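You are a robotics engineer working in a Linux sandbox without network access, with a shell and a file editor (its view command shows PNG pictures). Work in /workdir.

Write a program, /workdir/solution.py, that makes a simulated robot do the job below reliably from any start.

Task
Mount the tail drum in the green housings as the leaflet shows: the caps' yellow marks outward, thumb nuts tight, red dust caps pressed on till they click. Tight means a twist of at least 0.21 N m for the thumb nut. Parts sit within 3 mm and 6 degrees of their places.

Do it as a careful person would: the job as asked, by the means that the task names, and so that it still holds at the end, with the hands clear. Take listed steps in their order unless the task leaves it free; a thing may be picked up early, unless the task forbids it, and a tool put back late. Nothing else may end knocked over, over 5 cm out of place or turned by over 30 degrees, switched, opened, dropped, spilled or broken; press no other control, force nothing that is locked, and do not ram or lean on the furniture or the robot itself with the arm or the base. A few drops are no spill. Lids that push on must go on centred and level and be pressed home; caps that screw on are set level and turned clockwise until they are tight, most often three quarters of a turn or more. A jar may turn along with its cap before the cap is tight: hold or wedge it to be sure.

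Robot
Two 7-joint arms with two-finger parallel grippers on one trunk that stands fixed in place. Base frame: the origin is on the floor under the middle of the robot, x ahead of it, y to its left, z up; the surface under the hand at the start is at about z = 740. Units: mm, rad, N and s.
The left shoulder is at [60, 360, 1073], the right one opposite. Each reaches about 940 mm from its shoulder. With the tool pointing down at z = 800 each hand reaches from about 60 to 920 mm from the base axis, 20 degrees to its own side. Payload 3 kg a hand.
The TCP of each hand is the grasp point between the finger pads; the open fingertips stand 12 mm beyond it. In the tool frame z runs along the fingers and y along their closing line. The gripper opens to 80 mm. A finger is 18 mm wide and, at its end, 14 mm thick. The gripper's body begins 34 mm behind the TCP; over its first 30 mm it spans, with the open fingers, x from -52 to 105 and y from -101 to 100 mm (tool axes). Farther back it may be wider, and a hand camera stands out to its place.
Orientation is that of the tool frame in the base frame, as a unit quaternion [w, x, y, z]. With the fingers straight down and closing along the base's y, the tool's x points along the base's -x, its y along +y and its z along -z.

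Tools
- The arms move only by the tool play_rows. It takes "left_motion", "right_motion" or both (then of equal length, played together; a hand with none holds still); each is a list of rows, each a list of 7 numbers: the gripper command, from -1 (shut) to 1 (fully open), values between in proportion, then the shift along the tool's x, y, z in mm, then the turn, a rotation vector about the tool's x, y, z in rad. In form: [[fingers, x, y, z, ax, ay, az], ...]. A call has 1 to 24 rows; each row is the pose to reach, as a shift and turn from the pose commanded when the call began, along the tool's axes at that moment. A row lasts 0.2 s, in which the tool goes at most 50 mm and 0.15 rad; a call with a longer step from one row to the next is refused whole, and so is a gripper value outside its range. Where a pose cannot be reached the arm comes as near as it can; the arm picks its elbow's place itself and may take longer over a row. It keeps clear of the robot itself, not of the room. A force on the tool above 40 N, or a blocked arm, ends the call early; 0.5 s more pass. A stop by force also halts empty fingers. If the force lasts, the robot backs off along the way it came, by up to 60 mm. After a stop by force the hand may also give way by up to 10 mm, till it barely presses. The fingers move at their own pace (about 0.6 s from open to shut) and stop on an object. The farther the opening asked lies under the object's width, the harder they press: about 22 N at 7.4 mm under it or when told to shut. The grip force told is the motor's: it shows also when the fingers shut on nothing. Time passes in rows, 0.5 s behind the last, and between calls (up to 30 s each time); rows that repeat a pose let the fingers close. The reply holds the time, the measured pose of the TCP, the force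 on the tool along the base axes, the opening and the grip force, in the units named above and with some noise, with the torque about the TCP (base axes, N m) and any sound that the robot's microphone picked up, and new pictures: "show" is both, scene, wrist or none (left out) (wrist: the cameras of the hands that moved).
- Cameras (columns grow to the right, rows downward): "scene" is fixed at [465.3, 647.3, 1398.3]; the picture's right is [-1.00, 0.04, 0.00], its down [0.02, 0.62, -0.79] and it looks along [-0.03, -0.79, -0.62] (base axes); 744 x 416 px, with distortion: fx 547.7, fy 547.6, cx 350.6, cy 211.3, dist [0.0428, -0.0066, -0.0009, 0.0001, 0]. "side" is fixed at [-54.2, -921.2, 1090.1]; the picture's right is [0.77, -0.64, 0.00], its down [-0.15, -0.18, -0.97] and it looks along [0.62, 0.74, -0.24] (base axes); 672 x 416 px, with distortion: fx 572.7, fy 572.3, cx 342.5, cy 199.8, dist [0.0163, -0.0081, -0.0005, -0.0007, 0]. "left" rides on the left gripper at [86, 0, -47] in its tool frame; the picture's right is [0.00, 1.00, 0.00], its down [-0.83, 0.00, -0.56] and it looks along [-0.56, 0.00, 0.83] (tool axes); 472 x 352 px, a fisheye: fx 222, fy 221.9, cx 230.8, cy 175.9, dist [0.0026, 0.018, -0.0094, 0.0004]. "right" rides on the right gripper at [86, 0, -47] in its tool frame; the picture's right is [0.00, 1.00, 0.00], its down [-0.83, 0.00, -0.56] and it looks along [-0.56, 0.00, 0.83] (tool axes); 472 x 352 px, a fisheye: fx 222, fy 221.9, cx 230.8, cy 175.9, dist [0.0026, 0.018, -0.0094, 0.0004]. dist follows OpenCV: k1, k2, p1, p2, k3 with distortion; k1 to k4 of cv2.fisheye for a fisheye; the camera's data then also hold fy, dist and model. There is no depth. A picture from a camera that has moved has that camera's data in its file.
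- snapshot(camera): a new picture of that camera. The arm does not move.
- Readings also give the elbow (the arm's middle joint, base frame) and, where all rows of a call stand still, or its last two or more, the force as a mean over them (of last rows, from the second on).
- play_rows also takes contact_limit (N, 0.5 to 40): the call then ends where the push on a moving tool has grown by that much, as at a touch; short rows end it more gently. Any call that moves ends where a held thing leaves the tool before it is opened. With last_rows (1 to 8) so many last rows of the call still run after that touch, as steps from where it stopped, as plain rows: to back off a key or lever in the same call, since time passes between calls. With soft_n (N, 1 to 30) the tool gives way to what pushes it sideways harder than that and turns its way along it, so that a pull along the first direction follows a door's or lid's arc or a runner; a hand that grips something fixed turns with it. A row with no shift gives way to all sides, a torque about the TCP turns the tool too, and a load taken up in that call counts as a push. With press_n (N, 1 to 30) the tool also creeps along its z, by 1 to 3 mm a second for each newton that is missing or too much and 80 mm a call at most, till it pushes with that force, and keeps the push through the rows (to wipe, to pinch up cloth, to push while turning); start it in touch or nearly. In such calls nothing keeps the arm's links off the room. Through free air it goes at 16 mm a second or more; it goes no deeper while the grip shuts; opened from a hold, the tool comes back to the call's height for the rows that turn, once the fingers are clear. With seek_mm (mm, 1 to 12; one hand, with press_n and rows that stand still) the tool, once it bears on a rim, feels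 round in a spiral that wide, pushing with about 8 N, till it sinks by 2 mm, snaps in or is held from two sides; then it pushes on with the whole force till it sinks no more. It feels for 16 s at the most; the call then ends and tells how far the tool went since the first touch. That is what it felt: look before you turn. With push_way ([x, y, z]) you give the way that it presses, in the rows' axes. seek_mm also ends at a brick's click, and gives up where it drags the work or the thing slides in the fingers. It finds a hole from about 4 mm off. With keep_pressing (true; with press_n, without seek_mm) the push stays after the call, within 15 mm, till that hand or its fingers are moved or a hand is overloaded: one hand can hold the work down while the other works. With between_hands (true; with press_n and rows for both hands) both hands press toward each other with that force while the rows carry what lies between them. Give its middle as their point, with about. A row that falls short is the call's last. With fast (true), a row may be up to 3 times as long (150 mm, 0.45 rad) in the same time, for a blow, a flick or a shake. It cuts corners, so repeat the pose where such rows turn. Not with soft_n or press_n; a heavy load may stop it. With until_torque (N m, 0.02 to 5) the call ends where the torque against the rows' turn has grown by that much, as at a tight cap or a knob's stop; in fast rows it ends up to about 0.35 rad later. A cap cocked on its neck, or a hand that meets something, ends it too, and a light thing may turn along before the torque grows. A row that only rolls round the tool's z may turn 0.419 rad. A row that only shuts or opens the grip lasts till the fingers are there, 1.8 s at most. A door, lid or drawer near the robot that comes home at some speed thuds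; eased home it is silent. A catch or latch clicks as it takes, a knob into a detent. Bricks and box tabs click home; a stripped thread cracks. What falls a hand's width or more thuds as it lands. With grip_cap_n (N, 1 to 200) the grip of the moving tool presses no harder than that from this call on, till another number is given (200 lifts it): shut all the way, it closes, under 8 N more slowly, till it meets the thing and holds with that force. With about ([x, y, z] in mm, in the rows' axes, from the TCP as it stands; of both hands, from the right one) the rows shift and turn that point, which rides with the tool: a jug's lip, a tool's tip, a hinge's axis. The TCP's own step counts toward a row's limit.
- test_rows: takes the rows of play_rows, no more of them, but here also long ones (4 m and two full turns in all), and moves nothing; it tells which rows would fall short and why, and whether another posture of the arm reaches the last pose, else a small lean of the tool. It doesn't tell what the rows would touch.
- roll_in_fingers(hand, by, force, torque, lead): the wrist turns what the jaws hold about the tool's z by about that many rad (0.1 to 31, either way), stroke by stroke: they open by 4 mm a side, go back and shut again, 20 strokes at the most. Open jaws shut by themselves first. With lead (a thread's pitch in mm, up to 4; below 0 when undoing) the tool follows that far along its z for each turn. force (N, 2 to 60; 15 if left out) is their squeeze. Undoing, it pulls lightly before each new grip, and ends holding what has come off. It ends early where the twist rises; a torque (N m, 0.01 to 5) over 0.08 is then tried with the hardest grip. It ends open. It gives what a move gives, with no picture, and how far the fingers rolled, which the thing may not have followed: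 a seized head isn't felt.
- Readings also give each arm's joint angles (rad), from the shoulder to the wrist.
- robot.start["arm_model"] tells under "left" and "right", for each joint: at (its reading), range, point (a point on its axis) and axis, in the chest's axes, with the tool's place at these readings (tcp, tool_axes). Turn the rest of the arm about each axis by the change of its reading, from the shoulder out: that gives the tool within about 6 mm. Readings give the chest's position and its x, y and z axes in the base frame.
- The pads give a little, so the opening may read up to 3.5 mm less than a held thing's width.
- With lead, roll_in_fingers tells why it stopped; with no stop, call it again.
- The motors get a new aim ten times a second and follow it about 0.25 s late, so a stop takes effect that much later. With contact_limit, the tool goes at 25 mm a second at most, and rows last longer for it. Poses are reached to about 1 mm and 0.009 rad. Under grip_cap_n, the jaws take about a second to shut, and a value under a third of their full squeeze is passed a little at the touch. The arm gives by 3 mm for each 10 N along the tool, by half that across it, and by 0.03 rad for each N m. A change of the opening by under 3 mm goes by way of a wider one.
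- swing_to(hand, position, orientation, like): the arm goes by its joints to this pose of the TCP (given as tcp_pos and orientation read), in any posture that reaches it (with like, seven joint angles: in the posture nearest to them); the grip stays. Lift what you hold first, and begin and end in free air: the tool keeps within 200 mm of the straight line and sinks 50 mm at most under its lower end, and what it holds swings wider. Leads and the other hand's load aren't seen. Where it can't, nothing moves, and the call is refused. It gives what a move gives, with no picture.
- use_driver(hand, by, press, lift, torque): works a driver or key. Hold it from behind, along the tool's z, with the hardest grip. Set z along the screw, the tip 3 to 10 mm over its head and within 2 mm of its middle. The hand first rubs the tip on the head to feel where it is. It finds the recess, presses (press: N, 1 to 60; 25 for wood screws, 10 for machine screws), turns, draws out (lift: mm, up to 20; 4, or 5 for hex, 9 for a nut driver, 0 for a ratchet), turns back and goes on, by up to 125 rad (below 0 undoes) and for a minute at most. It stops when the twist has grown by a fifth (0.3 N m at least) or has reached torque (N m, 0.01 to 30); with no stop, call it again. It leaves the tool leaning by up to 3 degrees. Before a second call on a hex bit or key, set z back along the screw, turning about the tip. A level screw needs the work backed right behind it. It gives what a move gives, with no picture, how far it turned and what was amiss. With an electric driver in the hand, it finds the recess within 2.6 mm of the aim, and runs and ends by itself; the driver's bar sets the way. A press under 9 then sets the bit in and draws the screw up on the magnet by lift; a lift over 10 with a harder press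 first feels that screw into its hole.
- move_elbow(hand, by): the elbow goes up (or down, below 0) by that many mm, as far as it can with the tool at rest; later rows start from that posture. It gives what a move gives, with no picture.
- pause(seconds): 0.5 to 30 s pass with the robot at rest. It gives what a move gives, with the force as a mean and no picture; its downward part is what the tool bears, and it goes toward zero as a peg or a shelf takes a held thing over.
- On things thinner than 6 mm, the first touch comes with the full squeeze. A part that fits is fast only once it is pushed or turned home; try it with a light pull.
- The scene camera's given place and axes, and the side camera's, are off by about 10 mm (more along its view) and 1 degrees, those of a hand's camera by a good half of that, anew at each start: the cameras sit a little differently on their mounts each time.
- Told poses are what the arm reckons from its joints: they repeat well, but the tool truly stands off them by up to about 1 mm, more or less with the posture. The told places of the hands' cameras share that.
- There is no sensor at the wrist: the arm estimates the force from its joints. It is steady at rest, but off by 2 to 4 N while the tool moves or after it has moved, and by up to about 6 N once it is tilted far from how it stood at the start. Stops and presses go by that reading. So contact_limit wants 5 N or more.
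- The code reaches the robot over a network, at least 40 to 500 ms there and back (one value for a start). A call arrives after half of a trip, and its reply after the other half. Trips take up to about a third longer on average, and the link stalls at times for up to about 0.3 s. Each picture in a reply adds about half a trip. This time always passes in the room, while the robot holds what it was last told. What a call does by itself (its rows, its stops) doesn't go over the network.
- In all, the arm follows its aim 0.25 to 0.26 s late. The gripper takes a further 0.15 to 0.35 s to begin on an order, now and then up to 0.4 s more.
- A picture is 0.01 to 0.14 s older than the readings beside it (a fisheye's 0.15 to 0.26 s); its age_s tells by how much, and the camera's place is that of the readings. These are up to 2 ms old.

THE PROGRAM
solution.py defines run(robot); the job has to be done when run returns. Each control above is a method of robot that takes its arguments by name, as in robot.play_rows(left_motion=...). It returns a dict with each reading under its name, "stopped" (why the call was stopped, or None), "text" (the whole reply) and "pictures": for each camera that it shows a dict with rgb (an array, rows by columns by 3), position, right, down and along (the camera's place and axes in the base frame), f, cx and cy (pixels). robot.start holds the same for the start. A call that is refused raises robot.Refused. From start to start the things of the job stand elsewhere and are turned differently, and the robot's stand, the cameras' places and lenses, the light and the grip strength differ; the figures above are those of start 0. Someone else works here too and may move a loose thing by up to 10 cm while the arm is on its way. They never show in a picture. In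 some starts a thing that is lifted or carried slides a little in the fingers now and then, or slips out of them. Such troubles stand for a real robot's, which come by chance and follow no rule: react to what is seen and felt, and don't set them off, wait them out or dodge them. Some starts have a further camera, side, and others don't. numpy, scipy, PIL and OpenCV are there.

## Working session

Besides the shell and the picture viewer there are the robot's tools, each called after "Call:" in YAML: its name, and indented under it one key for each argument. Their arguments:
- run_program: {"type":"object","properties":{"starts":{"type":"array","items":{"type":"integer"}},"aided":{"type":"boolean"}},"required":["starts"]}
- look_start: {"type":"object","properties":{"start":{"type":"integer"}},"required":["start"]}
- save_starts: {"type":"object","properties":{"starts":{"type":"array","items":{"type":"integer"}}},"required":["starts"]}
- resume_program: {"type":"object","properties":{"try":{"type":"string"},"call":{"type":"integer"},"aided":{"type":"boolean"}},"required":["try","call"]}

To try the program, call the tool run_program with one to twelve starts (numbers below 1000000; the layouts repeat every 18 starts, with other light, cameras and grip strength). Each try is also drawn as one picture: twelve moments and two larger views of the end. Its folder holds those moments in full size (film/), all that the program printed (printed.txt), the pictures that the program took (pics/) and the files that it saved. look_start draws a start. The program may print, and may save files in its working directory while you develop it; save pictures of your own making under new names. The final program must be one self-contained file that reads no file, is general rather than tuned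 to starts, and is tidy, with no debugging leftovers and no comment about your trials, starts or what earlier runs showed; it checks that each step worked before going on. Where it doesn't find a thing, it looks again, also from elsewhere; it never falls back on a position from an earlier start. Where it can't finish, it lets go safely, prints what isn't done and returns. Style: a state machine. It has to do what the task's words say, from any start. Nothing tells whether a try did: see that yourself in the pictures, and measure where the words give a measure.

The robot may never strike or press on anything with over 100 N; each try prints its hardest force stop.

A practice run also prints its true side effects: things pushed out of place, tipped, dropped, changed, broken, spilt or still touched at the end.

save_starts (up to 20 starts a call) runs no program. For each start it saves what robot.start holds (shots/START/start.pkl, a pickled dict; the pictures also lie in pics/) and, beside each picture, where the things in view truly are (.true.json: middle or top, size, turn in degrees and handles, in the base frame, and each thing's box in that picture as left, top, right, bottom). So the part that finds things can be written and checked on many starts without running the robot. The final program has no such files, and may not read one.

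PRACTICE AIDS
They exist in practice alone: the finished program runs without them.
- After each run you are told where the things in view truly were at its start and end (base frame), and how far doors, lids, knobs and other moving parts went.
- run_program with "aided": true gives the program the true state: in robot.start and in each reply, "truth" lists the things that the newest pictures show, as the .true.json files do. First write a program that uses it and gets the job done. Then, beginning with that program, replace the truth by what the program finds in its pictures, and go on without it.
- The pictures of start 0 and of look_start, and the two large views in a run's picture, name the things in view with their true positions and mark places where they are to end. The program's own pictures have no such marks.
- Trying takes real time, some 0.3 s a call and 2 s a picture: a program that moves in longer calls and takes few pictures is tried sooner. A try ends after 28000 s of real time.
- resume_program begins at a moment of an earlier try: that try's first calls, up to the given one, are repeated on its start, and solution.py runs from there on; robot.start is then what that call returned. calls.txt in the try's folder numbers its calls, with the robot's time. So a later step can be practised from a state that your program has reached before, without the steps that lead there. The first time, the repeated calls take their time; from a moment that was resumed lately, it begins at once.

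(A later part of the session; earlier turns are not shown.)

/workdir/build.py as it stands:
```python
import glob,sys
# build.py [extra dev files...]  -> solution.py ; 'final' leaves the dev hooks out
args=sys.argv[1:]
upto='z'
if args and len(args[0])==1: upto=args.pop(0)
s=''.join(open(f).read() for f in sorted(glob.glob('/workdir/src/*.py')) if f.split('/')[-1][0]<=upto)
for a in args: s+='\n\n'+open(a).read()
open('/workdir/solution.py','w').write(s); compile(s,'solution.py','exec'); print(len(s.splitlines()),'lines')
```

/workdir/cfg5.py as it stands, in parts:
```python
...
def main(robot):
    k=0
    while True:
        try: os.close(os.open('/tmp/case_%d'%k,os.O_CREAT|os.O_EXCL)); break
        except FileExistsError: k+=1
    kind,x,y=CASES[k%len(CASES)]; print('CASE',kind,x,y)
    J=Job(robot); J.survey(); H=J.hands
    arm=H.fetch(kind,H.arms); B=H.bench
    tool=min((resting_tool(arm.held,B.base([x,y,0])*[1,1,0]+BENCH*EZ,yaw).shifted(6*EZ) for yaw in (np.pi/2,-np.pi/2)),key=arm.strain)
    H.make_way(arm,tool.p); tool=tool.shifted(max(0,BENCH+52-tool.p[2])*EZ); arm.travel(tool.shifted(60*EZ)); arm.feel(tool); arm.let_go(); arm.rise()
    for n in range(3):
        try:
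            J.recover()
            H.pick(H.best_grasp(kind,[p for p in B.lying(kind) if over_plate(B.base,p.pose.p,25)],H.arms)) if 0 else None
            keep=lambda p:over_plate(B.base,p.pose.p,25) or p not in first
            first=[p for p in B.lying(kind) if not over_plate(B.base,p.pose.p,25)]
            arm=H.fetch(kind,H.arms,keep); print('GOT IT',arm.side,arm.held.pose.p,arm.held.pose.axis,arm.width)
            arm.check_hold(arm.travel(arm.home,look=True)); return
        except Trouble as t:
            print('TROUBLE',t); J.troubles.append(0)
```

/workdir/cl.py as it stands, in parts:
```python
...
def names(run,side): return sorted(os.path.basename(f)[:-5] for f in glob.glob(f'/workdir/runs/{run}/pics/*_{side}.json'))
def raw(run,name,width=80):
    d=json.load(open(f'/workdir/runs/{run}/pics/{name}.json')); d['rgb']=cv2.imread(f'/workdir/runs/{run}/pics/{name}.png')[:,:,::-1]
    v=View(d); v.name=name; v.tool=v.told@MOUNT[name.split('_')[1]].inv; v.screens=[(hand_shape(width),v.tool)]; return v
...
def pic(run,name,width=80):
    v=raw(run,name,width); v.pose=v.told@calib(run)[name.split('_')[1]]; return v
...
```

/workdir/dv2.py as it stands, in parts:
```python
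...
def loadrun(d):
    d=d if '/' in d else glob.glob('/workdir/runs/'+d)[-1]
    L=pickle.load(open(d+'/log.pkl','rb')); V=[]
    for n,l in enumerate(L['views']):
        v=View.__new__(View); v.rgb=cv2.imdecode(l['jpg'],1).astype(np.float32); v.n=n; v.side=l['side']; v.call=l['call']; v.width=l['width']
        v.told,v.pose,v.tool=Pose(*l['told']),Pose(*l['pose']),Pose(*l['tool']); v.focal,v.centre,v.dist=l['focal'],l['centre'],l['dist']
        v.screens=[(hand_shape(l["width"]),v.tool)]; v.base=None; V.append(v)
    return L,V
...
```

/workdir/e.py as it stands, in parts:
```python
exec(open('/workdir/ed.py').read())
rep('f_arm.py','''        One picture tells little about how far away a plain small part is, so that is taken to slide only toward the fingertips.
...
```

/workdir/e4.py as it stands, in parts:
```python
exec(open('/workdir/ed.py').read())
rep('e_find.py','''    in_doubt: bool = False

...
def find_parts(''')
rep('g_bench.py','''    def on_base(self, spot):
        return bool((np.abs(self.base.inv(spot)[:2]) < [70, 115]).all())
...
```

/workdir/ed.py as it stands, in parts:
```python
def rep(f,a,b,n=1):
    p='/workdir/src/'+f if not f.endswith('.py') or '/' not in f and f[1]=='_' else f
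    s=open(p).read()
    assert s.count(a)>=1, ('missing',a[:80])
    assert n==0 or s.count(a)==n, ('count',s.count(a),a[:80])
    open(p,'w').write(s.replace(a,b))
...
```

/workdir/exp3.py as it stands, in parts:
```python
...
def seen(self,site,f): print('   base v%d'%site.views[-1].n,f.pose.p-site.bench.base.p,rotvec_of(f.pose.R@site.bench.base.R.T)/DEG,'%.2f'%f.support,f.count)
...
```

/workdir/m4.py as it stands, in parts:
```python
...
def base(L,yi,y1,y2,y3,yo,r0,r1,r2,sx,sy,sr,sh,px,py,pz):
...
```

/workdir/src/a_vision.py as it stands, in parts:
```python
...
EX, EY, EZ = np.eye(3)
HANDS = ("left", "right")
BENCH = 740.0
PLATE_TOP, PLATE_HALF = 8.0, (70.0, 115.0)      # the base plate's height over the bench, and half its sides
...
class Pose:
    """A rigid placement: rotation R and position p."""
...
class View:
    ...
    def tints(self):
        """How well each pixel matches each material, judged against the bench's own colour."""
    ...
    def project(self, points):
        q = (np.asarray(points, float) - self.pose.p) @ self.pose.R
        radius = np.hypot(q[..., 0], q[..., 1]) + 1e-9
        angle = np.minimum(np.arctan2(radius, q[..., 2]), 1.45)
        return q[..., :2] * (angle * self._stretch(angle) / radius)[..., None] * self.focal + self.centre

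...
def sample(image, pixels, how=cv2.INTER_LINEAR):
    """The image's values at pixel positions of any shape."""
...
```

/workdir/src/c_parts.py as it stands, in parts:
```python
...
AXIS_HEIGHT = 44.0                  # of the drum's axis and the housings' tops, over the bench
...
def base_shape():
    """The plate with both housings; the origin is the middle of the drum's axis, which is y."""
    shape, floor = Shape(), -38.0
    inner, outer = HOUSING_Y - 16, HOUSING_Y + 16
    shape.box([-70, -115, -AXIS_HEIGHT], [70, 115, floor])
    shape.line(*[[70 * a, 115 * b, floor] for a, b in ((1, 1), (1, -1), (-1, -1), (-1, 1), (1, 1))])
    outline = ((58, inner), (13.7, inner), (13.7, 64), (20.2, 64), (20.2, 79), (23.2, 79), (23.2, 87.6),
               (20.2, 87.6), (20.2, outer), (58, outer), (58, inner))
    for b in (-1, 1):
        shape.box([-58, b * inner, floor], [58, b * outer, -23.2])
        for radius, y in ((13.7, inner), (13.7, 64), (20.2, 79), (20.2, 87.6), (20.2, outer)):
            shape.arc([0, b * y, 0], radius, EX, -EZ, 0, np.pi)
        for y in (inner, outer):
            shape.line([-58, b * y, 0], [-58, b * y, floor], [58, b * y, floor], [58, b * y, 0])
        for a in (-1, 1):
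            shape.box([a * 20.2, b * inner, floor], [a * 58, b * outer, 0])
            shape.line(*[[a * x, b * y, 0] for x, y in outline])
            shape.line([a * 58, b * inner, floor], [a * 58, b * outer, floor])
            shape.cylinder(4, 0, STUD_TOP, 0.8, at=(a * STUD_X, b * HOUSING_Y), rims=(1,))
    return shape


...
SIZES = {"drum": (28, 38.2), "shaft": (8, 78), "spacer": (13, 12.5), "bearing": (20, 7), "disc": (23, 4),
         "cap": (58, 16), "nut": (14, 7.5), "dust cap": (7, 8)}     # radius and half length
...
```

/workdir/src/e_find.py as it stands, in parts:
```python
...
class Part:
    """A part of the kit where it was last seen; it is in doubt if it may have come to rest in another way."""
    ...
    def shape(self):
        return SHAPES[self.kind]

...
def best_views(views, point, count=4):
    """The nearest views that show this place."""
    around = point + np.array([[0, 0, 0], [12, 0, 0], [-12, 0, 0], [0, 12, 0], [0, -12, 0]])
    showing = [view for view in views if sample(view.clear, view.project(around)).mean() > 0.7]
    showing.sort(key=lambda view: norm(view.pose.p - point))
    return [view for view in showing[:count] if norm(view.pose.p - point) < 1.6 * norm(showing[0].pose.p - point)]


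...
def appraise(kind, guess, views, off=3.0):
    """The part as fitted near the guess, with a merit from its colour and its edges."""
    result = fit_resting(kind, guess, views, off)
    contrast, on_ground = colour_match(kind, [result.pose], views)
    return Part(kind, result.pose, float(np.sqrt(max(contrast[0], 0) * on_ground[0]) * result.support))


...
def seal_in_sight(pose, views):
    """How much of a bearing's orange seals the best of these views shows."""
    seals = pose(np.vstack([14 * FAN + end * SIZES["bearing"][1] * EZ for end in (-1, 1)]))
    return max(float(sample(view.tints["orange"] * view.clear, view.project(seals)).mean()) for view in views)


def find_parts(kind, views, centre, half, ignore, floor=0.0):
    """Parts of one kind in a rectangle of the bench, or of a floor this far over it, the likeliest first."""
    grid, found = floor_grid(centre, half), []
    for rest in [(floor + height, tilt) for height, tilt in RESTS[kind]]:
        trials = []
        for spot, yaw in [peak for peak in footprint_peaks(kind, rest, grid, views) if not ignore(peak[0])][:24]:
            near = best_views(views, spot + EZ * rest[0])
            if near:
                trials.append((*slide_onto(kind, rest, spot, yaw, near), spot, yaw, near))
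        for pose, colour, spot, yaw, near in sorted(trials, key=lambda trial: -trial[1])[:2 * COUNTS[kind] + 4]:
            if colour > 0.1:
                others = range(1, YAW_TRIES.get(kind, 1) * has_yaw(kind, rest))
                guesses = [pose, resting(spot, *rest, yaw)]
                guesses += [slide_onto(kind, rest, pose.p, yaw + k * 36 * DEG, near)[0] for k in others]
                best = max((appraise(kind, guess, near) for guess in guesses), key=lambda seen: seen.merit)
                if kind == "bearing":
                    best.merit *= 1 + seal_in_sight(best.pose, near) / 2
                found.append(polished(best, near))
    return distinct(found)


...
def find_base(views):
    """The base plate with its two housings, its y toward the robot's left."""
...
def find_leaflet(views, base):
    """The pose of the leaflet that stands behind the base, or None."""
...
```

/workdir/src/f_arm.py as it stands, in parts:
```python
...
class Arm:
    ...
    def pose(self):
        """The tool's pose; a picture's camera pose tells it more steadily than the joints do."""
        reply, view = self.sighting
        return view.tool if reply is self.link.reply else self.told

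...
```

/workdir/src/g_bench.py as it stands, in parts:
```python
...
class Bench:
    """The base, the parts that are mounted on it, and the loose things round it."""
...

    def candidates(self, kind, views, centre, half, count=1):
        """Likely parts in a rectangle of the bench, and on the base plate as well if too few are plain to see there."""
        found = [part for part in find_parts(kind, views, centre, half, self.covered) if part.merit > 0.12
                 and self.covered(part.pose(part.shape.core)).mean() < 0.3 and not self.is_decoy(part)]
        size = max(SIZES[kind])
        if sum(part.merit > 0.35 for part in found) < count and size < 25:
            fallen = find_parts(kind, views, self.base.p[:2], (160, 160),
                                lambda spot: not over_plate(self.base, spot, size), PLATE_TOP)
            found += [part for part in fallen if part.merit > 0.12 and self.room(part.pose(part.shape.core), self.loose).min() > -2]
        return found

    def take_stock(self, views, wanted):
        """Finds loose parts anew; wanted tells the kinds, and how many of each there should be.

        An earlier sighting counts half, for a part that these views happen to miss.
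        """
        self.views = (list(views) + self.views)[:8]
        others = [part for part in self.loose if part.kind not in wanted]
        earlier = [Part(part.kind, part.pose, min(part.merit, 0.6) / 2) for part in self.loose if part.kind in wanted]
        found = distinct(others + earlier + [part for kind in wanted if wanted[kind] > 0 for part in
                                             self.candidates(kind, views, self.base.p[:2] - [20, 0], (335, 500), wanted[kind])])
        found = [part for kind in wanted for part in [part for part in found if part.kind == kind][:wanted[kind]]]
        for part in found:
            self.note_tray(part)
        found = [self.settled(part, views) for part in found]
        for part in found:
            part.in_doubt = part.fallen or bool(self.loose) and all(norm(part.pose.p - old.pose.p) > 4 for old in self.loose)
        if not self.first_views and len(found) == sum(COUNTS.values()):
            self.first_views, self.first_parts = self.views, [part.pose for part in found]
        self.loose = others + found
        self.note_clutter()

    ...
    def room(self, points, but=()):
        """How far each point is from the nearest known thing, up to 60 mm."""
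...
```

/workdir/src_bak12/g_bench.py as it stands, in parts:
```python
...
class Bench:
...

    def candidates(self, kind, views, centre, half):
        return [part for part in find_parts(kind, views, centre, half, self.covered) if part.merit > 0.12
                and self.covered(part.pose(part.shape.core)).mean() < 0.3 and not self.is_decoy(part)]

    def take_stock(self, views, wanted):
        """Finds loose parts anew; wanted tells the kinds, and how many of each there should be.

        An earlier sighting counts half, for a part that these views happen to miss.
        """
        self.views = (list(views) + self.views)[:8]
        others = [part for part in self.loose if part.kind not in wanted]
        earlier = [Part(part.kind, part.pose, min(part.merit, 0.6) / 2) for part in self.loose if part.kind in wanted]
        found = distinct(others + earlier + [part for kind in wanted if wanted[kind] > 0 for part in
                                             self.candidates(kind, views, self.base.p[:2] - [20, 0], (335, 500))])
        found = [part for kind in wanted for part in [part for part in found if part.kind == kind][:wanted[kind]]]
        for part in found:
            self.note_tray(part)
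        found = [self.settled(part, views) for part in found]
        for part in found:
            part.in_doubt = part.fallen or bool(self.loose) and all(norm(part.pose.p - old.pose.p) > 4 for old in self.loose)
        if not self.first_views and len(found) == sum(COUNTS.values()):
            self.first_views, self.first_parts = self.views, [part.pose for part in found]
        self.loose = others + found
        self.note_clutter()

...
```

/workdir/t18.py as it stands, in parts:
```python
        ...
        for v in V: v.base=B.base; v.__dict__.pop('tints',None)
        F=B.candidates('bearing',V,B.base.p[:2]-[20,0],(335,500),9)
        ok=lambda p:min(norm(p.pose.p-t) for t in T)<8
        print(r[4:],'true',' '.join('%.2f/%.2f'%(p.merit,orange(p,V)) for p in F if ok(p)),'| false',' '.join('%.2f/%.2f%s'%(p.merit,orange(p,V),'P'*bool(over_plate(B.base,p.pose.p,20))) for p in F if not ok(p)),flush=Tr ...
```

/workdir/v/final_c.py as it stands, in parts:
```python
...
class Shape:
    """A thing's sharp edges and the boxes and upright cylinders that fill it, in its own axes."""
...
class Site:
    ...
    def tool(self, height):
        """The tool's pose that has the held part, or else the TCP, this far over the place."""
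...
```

```bash
cd /workdir; cp -r src src_bak13; cat > e1.py <<'E'
exec(open('/workdir/ed.py').read())
rep('c_parts.py','shape, floor = Shape(), -38.0','shape, floor = Shape(), PLATE_TOP - AXIS_HEIGHT') if 0 else None
rep('g_bench.py','''    def candidates(self, kind, views, centre, half, count=1):
        """Likely parts in a rectangle of the bench, and on the base plate as well if too few are plain to see there."""''','''    def candidates(self, kind, views, centre, half):
        """Likely parts in a rectangle of the bench; once the work has begun, small ones may be on the base plate too."""''')
rep('g_bench.py','if sum(part.merit > 0.35 for part in found) < count and size < 25:','if self.first_views and size < 25:')
rep('g_bench.py','''            found += [part for part in fallen if part.merit > 0.12 and self.room(part.pose(part.shape.core), self.loose).min() > -2]''','''            found += [part for part in fallen
                      if part.merit > 0.12 and self.room(part.pose(part.shape.core), self.loose).min() > -2]''')
rep('g_bench.py','(335, 500), wanted[kind])])','(335, 500))])')
rep('e_find.py','''    return Part(kind, result.pose, float(np.sqrt(max(contrast[0], 0) * on_ground[0]) * result.support))''','''    colour = max(contrast[0], seal_in_sight(result.pose, views) if kind == "bearing" else 0)
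    return Part(kind, result.pose, float(np.sqrt(colour * on_ground[0]) * result.support))''')
rep('e_find.py','''                best = max((appraise(kind, guess, near) for guess in guesses), key=lambda seen: seen.merit)
''','''                if kind == "bearing" and floor and rest[1]:
                    guesses += [guess @ Pose(end * SIZES[kind][1] * EZ) for guess in guesses for end in (-1, 1)]
                best = max((appraise(kind, guess, near) for guess in guesses), key=lambda seen: seen.merit)
''')
rep('e_find.py','''    return max(float(sample(view.tints["orange"] * view.clear, view.project(seals)).mean()) for view in views)''','''    shares = [sample(view.tints["orange"] * view.clear, view.project(seals)).mean() for view in views]
    return float(max(shares, default=0))''')
E
cat ed.py; python e1.py; cat > t21.py <<'E'
import sys,glob,pickle,time
exec(open('/workdir/cl.py').read().split("if __name__")[0])
exec(open('/workdir/dv2.py').read())
f=lambda F,W:' '.join('(%d,%d,%d)%.2f/%.2f'%(*q.pose.p,q.merit,seal_in_sight(q.pose,best_views(W,q.pose.p))) for q in sorted(F,key=lambda q:-q.merit)[:5])
if sys.argv[1]=='0':
  for s,sets in ((100,((28,36),(36,44),(44,52))),(104,((28,36),(37,39),(36,37),(42,50)))):
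    L,V=loadrun('069_start%d'%s)
    B=Bench(find_base(V[28:36]).pose); B.leaflet=find_leaflet(V[28:36],B.base); B.first_views=[None]; B.is_decoy=lambda p:False
    for v in V: v.base=B.base; v.__dict__.pop('tints',None)
    for a,b in sets:
        t=time.time(); print(s,a,f(B.candidates('bearing',V[a:b],B.base.p[:2]-[20,0],(335,500)),V[a:b]),'%.1fs'%(time.time()-t),flush=True)
else:
    r='068_start118'
    V=[pic(r,n) for s in HANDS for n in [m for m in names(r,s)[9:24] if abs(raw(r,m).tool.p[2]-BENCH-260)<4][:4]]
    B=Bench(find_base(V).pose); B.leaflet=find_leaflet(V,B.base); B.first_views=[None]; B.is_decoy=lambda p:False
    for V in [V]+[[pic(r,'%d_right'%n,50) for n in g] for g in ((237,238,239,240),(254,255,256,257),(282,283,284,285))]:
        for v in V: v.base=B.base; v.__dict__.pop('tints',None)
        print(118,f(B.candidates('bearing',V,B.base.p[:2]-[20,0],(335,500)),V),flush=True)
E
python t21.py 0 > /tmp/a0 2>&1 & python t21.py 1 > /tmp/a1 2>&1; wait; cat /tmp/a0 /tmp/a1
```

```text
def rep(f,a,b,n=1):
    p='/workdir/src/'+f if not f.endswith('.py') or '/' not in f and f[1]=='_' else f
    s=open(p).read()
    assert s.count(a)>=1, ('missing',a[:80])
    assert n==0 or s.count(a)==n, ('count',s.count(a),a[:80])
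    open(p,'w').write(s.replace(a,b))
def cut(f,a,b,new):
    """replace from the start of a up to (not including) b"""
    p='/workdir/src/'+f; s=open(p).read(); i=s.index(a); j=s.index(b,i+1) if b else len(s)
    open(p,'w').write(s[:i]+new+s[j:])
100 28 (492,-164,759)0.45/0.41 (582,-10,768)0.44/0.49 (395,-58,760)0.28/0.01 (401,38,760)0.23/0.00 (399,-10,760)0.22/0.00 4.1s
100 36 (492,-165,759)0.57/0.52 (582,-10,767)0.43/0.44 (397,-25,760)0.42/0.00 (395,-65,760)0.38/0.00 (401,30,760)0.36/0.00 4.1s
100 44 (492,-164,759)0.43/0.33 (392,-73,760)0.26/0.00 (289,316,760)0.24/0.00 (289,375,760)0.23/0.00 (403,37,759)0.21/0.00 4.9s
104 28 (285,-36,760)0.66/0.63 (470,-68,768)0.40/0.35 (391,-165,759)0.22/0.01 (375,-58,760)0.22/0.01 (239,-84,760)0.18/0.00 4.3s
104 37 (287,-35,759)0.49/0.26 (421,-570,747)0.39/0.46 (388,-175,759)0.30/0.01 (377,-58,760)0.27/0.02 (383,-543,759)0.21/0.00 4.1s
104 36 (470,-69,767)0.42/0.34 (594,8,759)0.41/0.00 (588,7,767)0.41/0.00 (462,-205,759)0.33/0.00 (461,-197,768)0.32/0.00 2.3s
104 42 (286,-35,760)0.63/0.62 (379,-83,759)0.42/0.00 (469,-69,768)0.40/0.35 (388,-155,759)0.32/0.02 (232,-80,759)0.21/0.00 4.4s
118 (505,360,759)0.66/0.59 (492,-162,759)0.51/0.50 (395,-53,760)0.34/0.01 (397,-8,759)0.34/0.00 (401,37,759)0.29/0.00
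118 (478,51,754)0.48/0.55 (496,428,760)0.29/0.00 (289,265,760)0.23/0.00 (485,453,747)0.22/0.00 (401,-458,760)0.19/0.00
118 (480,50,754)0.46/0.52 (405,427,760)0.28/0.00 (284,337,759)0.28/0.00 (285,91,759)0.24/0.00 (406,-456,760)0.20/0.05
118 (478,50,754)0.45/0.51 (287,294,760)0.25/0.00 (469,444,747)0.19/0.00 (630,-462,759)0.19/0.00 (402,-450,759)0.17/0.05
```

```bash
cd /workdir; sed -i "s/(335,500),9)/(335,500))/; s/B=Bench(find_base(V).pose); /B=Bench(find_base(V).pose); B.first_views=[None]; B.is_decoy=lambda p:False; /; s/for p in F if not ok(p)),flush/for p in F if not ok(p) and (p.merit>.33 or orange(p,V)>.15 or over_plate(B.base,p.pose.p,20))),flush/" t18.py; timeout 170 python t18.py 0 > /tmp/a0 2>&1 & timeout 170 python t18.py 1 > /tmp/a1 2>&1; wait; cat /tmp/a0 /tmp/a1 | cut -c1-170
```

```text
start88 true 0.62/0.60 0.50/0.00 | false 0.37/0.00
start90 true 0.72/0.61 0.57/0.46 | false 0.14/0.15
start92 true 0.62/0.57 0.62/0.57 | false 0.16/0.17
start94 true 0.57/0.46 0.41/0.26 | false 
start96 true 0.71/0.61 0.67/0.64 | false 0.16/0.28
start98 true 0.50/0.00 0.50/0.08 | false 
start100 true 0.71/0.60 0.46/0.42 | false 0.15/0.20
start102 true 0.61/0.60 0.55/0.51 | false 0.38/0.05 0.36/0.00 0.33/0.03 0.15/0.16
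start104 true 0.67/0.60 0.55/0.40 | false 0.14/0.32
start106 true 0.60/0.60 0.48/0.00 | false 0.51/0.00 0.41/0.00 0.40/0.00 0.16/0.23
start108 true 0.62/0.61 0.56/0.39 | false 0.15/0.21
start110 true 0.64/0.59 0.59/0.55 | false 
start118 true 0.66/0.59 0.51/0.50 | false 0.34/0.01 0.34/0.00
start118 true 0.48/0.55 | false 
start118 true 0.46/0.52 | false 0.18/0.00P
start118 true 0.45/0.51 | false 
start89 true 0.68/0.58 0.47/0.00 | false 
start91 true 0.56/0.00 0.52/0.50 | false 
start93 true 0.63/0.55 0.58/0.74 | false 0.45/0.00 0.37/0.01 0.35/0.04
start95 true 0.57/0.58 0.51/0.34 | false 0.49/0.00 0.43/0.00 0.39/0.00 0.15/0.15
start97 true 0.60/0.48 0.56/0.32 | false 0.35/0.00 0.35/0.00
start99 true 0.57/0.59 0.55/0.00 | false 0.13/0.19
start101 true 0.65/0.55 0.59/0.37 | false 0.36/0.01 0.35/0.01 0.34/0.00
start103 true 0.67/0.61 0.62/0.47 | false 
start105 true 0.58/0.59 0.50/0.53 | false 0.35/0.06 0.16/0.24
start107 true 0.63/0.41 0.50/0.00 | false 0.15/0.18
start109 true 0.60/0.00 0.56/0.46 | false 
start111 true 0.56/0.45 0.55/0.70 | false 0.43/0.00 0.39/0.01 0.34/0.02 0.15/0.18
```

```bash
cd /workdir; sed -i "s/^CASES=.*/CASES=[('bearing',-40,10),('bearing',25,-25),('spacer',0,0)]/; s/for n in range(3):/for n in range(1):/" cfg5.py; rm -f /tmp/case_*; python build.py hook.py dev.py cfg5.py; python -c "import ast;ast.parse(open('solution.py').read())"
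```

```text
2612 lines
```

Call:
run_program:
  starts: [100,103,104]

```text
start 100: the program ran to its end; ended at 163 s after 48 calls; force stops 0; side effects: none; picture: runs/070_start100/film.png
truly, at the start (base frame, mm): tail drum middle [411.0, 145.0, 786.0], turned -94.0 degrees; drum shaft middle [400.0, -15.0, 768.0], turned -94.0 degrees; brass spacer middle [372.0, 322.0, 753.0], turned 134.0 degrees; ball bearing middle [506.0, 360.0, 760.0], turned 104.0 degrees; end disc middle [400.0, 226.0, 780.0], turned -99.0 degrees; housing cap middle [608.0, 303.0, 763.0], turned 157.0 degrees; brass spacer middle [519.0, -358.0, 753.0], turned 7.0 degrees; ball bearing middle [494.0, -164.0, 760.0], turned -59.0 degrees; end disc middle [354.0, -294.0, 780.0], turned -92.0 degrees; housing cap middle [427.0, -366.0, 763.0], turned 95.0 degrees; dust cap middle [532.0, 236.0, 748.0], turned 140.0 degrees; thumb nut middle [347.0, 335.0, 747.0], turned -154.0 degrees; thumb nut middle [675.0, 186.0, 747.0], turned 138.0 degrees; dust cap middle [328.0, -39.0, 748.0], turned 122.0 degrees; thumb nut middle [604.0, -305.0, 747.0], turned 158.0 degrees; thumb nut middle [662.0, 5.0, 747.0], turned 102.0 degrees
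truly, at the end (base frame, mm): tail drum middle [411.0, 145.0, 786.0], turned -94.0 degrees; drum shaft middle [400.0, -15.0, 768.0], turned -94.0 degrees; brass spacer middle [372.0, 322.0, 753.0], turned 134.0 degrees; ball bearing middle [520.0, 51.0, 755.0], turned -85.0 degrees; end disc middle [400.0, 226.0, 780.0], turned -99.0 degrees; housing cap middle [608.0, 303.0, 763.0], turned 157.0 degrees; brass spacer middle [519.0, -358.0, 753.0], turned 7.0 degrees; ball bearing middle [494.0, -164.0, 760.0], turned -59.0 degrees; end disc middle [354.0, -294.0, 780.0], turned -92.0 degrees; housing cap middle [427.0, -366.0, 763.0], turned 95.0 degrees; dust cap middle [532.0, 236.0, 748.0], turned 140.0 degrees; thumb nut middle [347.0, 335.0, 747.0], turned -154.0 degrees; thumb nut middle [675.0, 186.0, 747.0], turned 138.0 degrees; dust cap middle [328.0, -39.0, 748.0], turned 122.0 degrees; thumb nut middle [604.0, -305.0, 747.0], turned 158.0 degrees; thumb nut middle [662.0, 5.0, 747.0], turned 102.0 degrees

start 103: the program ran to its end; ended at 168 s after 49 calls; force stops 0; side effects: spacer is still touched; picture: runs/070_start103/film.png
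truly, at the start (base frame, mm): tail drum middle [461.0, 111.0, 786.0], turned -85.0 degrees; drum shaft middle [474.0, -48.0, 768.0], turned -85.0 degrees; brass spacer middle [665.0, 331.0, 753.0], turned -43.0 degrees; ball bearing middle [452.0, 381.0, 760.0], turned -17.0 degrees; end disc middle [463.0, 243.0, 780.0], turned -101.0 degrees; housing cap middle [640.0, 206.0, 763.0], turned 89.0 degrees; brass spacer middle [390.0, -82.0, 753.0], turned 1.0 degrees; ball bearing middle [585.0, -313.0, 760.0], turned 102.0 degrees; end disc middle [485.0, -352.0, 780.0], turned -66.0 degrees; housing cap middle [604.0, -171.0, 763.0], turned -20.0 degrees; dust cap middle [593.0, 379.0, 748.0], turned -32.0 degrees; thumb nut middle [783.0, 247.0, 747.0], turned 48.0 degrees; thumb nut middle [724.0, 96.0, 747.0], turned 142.0 degrees; dust cap middle [467.0, -194.0, 748.0], turned -54.0 degrees; thumb nut middle [602.0, -266.0, 747.0], turned 1.0 degrees; thumb nut middle [674.0, -200.0, 747.0], turned 176.0 degrees
truly, at the end (base frame, mm): tail drum middle [461.0, 111.0, 786.0], turned -85.0 degrees; drum shaft middle [474.0, -48.0, 768.0], turned -85.0 degrees; brass spacer middle [380.0, 451.0, 1003.0], turned -20.0 degrees; ball bearing middle [452.0, 381.0, 760.0], turned -17.0 degrees; end disc middle [463.0, 243.0, 780.0], turned -101.0 degrees; housing cap middle [640.0, 206.0, 763.0], turned 89.0 degrees; brass spacer middle [390.0, -82.0, 753.0], turned 1.0 degrees; ball bearing middle [585.0, -313.0, 760.0], turned 102.0 degrees; end disc middle [485.0, -352.0, 780.0], turned -66.0 degrees; housing cap middle [604.0, -171.0, 763.0], turned -20.0 degrees; dust cap middle [593.0, 379.0, 748.0], turned -32.0 degrees; thumb nut middle [783.0,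 247.0, 747.0], turned 48.0 degrees; thumb nut middle [724.0, 96.0, 747.0], turned 142.0 degrees; dust cap middle [467.0, -194.0, 748.0], turned -54.0 degrees; thumb nut middle [602.0, -266.0, 747.0], turned 1.0 degrees; thumb nut middle [674.0, -200.0, 747.0], turned 176.0 degrees

start 104: the program ran to its end; ended at 168 s after 49 calls; force stops 0; side effects: ball bearing is still touched; picture: runs/070_start104/film.png
truly, at the start (base frame, mm): tail drum middle [367.0, 45.0, 786.0], turned -84.0 degrees; drum shaft middle [383.0, -115.0, 768.0], turned -84.0 degrees; brass spacer middle [548.0, 262.0, 753.0], turned -178.0 degrees; ball bearing middle [413.0, 237.0, 760.0], turned -28.0 degrees; end disc middle [348.0, 138.0, 780.0], turned -91.0 degrees; housing cap middle [528.0, 141.0, 763.0], turned -109.0 degrees; brass spacer middle [536.0, -454.0, 753.0], turned -149.0 degrees; ball bearing middle [287.0, -36.0, 760.0], turned 111.0 degrees; end disc middle [350.0, -349.0, 780.0], turned -100.0 degrees; housing cap middle [499.0, -318.0, 763.0], turned 68.0 degrees; dust cap middle [611.0, 56.0, 748.0], turned 16.0 degrees; thumb nut middle [291.0, 65.0, 747.0], turned 154.0 degrees; thumb nut middle [329.0, 303.0, 747.0], turned -129.0 degrees; dust cap middle [272.0, -78.0, 748.0], turned -107.0 degrees; thumb nut middle [337.0, -418.0, 747.0], turned -61.0 degrees; thumb nut middle [281.0, -254.0, 747.0], turned -18.0 degrees
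truly, at the end (base frame, mm): tail drum middle [367.0, 45.0, 786.0], turned -84.0 degrees; drum shaft middle [383.0, -115.0, 768.0], turned -84.0 degrees; brass spacer middle [548.0, 262.0, 753.0], turned -178.0 degrees; ball bearing middle [380.0, 449.0, 1004.0], turned -112.0 degrees; end disc middle [348.0, 138.0, 780.0], turned -91.0 degrees; housing cap middle [528.0, 141.0, 763.0], turned -109.0 degrees; brass spacer middle [536.0, -454.0, 753.0], turned -149.0 degrees; ball bearing middle [287.0, -36.0, 760.0], turned 111.0 degrees; end disc middle [350.0, -349.0, 780.0], turned -100.0 degrees; housing cap middle [499.0, -318.0, 763.0], turned 68.0 degrees; dust cap middle [611.0, 56.0, 748.0], turned 16.0 degrees; thumb nut middle [291.0, 65.0, 747.0], turned 154.0 degrees; thumb nut middle [329.0, 303.0, 747.0], turned -129.0 degrees; dust cap middle [272.0, -78.0, 748.0], turned -107.0 degrees; thumb nut middle [337.0, -418.0, 747.0], turned -61.0 degrees; thumb nut middle [281.0, -254.0, 747.0], turned -18.0 degrees
```

```bash
cd /workdir; python build.py; cp solution.py v/final_d.py; for d in runs/070_start*; do echo == $d; grep -E "CASE|TROUBLE|stock|pick|AGAIN|Traceback|GOT" $d/printed.txt | cut -c1-260 | head -14; done; awk 'length>130' solution.py | wc -l; grep -n "print(" solution.py
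```

```text
2449 lines
== runs/070_start100
CASE bearing -40 10
stock [558.37  19.49 784.18] drum(410,144,786)0.62 shaft(398,-15,767)0.48 spacer(372,321,752)0.56 spacer(518,-357,752)0.50 bearing(506,359,759)0.68 bearing(492,-164,759)0.47 disc(399,225,779)0.53 disc(353,-293,779)0.53 cap(426,-366,739)0.56 cap(608,302,740)0.5
pick left bearing cost 0.1 True [506.16 359.1  760.06] moved [-0.17 -0.28  0.15] merit 0.48 w 38.9 [ 1.24  0.   -0.48] t82
stock [558.94  19.37 784.17] drum(409,144,786)0.61 shaft(399,-15,767)0.50 spacer(372,321,753)0.55 spacer(517,-357,752)0.51 bearing(492,-164,759)0.44 bearing(518,30,767)0.31 disc(399,225,779)0.56 disc(353,-294,779)0.54 cap(608,302,740)0.54 cap(426,-366,739)0.54
AGAIN bearing [518.9   30.39 767.94] -> (array([518.85,  29.81, 767.81]), array([ 0.04,  1.  , -0.  ]), 0.54)
pick left bearing cost 0.8 False [518.85  29.81 767.81] moved [-0.05 -0.58 -0.13] merit 0.54 w 49.0 None t143
TROUBLE the bearing slipped out of the fingers
== runs/070_start103
CASE spacer 0 0
stock [609.69  18.41 784.22] drum(460,109,786)0.61 shaft(473,-50,768)0.53 spacer(665,329,753)0.55 spacer(389,-84,753)0.47 bearing(584,-314,759)0.66 bearing(451,379,759)0.63 disc(462,241,779)0.65 disc(483,-353,779)0.62 cap(640,204,739)0.63 cap(602,-172,739)0.61
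pick left spacer cost 0.0 True [665.52 329.39 753.  ] moved [ 0.29  0.29 -0.01] merit 0.45 w 24.8 [0.44 0.   1.51] t85
stock [609.68  18.39 784.22] drum(459,109,787)0.63 shaft(474,-50,767)0.50 spacer(608,18,761)0.64 spacer(389,-84,752)0.53 bearing(451,379,759)0.63 bearing(584,-315,759)0.61 disc(462,240,779)0.63 disc(484,-353,779)0.59 cap(639,204,739)0.65 cap(602,-172,740)0.59 
AGAIN spacer [608.3   18.27 761.22] -> (array([610.04,  18.49, 761.  ]), array([ 0.,  1., -0.]), 0.63)
pick left spacer cost 0.9 False [610.04  18.49 761.  ] moved [ 1.75  0.22 -0.21] merit 0.63 w 34.7 None t151
pick left spacer cost 0.9 True [610.01  18.19 761.02] moved [-0.03 -0.3   0.02] merit 0.57 w 24.8 [0.3  0.   6.74] t163
GOT IT left [0.3  0.   6.74] [1.   0.   0.01] 24.8
== runs/070_start104
CASE bearing 25 -25
stock [509.48 -79.34 784.28] drum(366,44,786)0.68 shaft(382,-113,767)0.59 spacer(536,-452,752)0.62 spacer(547,261,753)0.54 bearing(286,-35,760)0.58 bearing(413,236,759)0.56 disc(349,-348,779)0.60 disc(347,138,779)0.57 cap(499,-316,739)0.65 cap(527,140,739)0.60
pick left bearing cost 0.9 True [412.89 237.12 759.91] moved [-0.27  0.14  0.02] merit 0.39 w 39.1 [0.01 0.   4.94] t84
stock [509.47 -79.08 784.19] drum(365,44,786)0.61 shaft(382,-113,767)0.58 spacer(536,-452,752)0.60 spacer(547,261,752)0.52 bearing(534,-75,754)0.69 bearing(285,-35,760)0.64 disc(349,-347,779)0.60 disc(347,138,779)0.55 cap(499,-316,739)0.67 cap(527,141,739)0.56
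AGAIN bearing [534.17 -75.7  754.99] -> (array([534.44, -76.69, 754.95]), array([-0.,  0.,  1.]), 0.43)
pick left bearing cost 2.3 False [534.44 -76.69 754.95] moved [ 0.26 -0.99 -0.04] merit 0.43 w 49.0 None t146
pick left bearing cost 2.4 True [534.47 -76.69 755.05] moved [ 0.03 -0.    0.1 ] merit 0.50 w 38.8 [-0.46  0.    7.18] t164
GOT IT left [-0.46  0.    7.18] [ 0. -0. -1.] 38.8
0
2271:                print(f"While {state.value}: {trouble}.")
2391:            print(f"The fingers slip on the {seat} at about {twist:.2f} N m; it is as tight as they can turn it.")
2439:        print("Not done: " + "; ".join(state.value for state in left) + "." if left else "The tail drum is mounted.")
```

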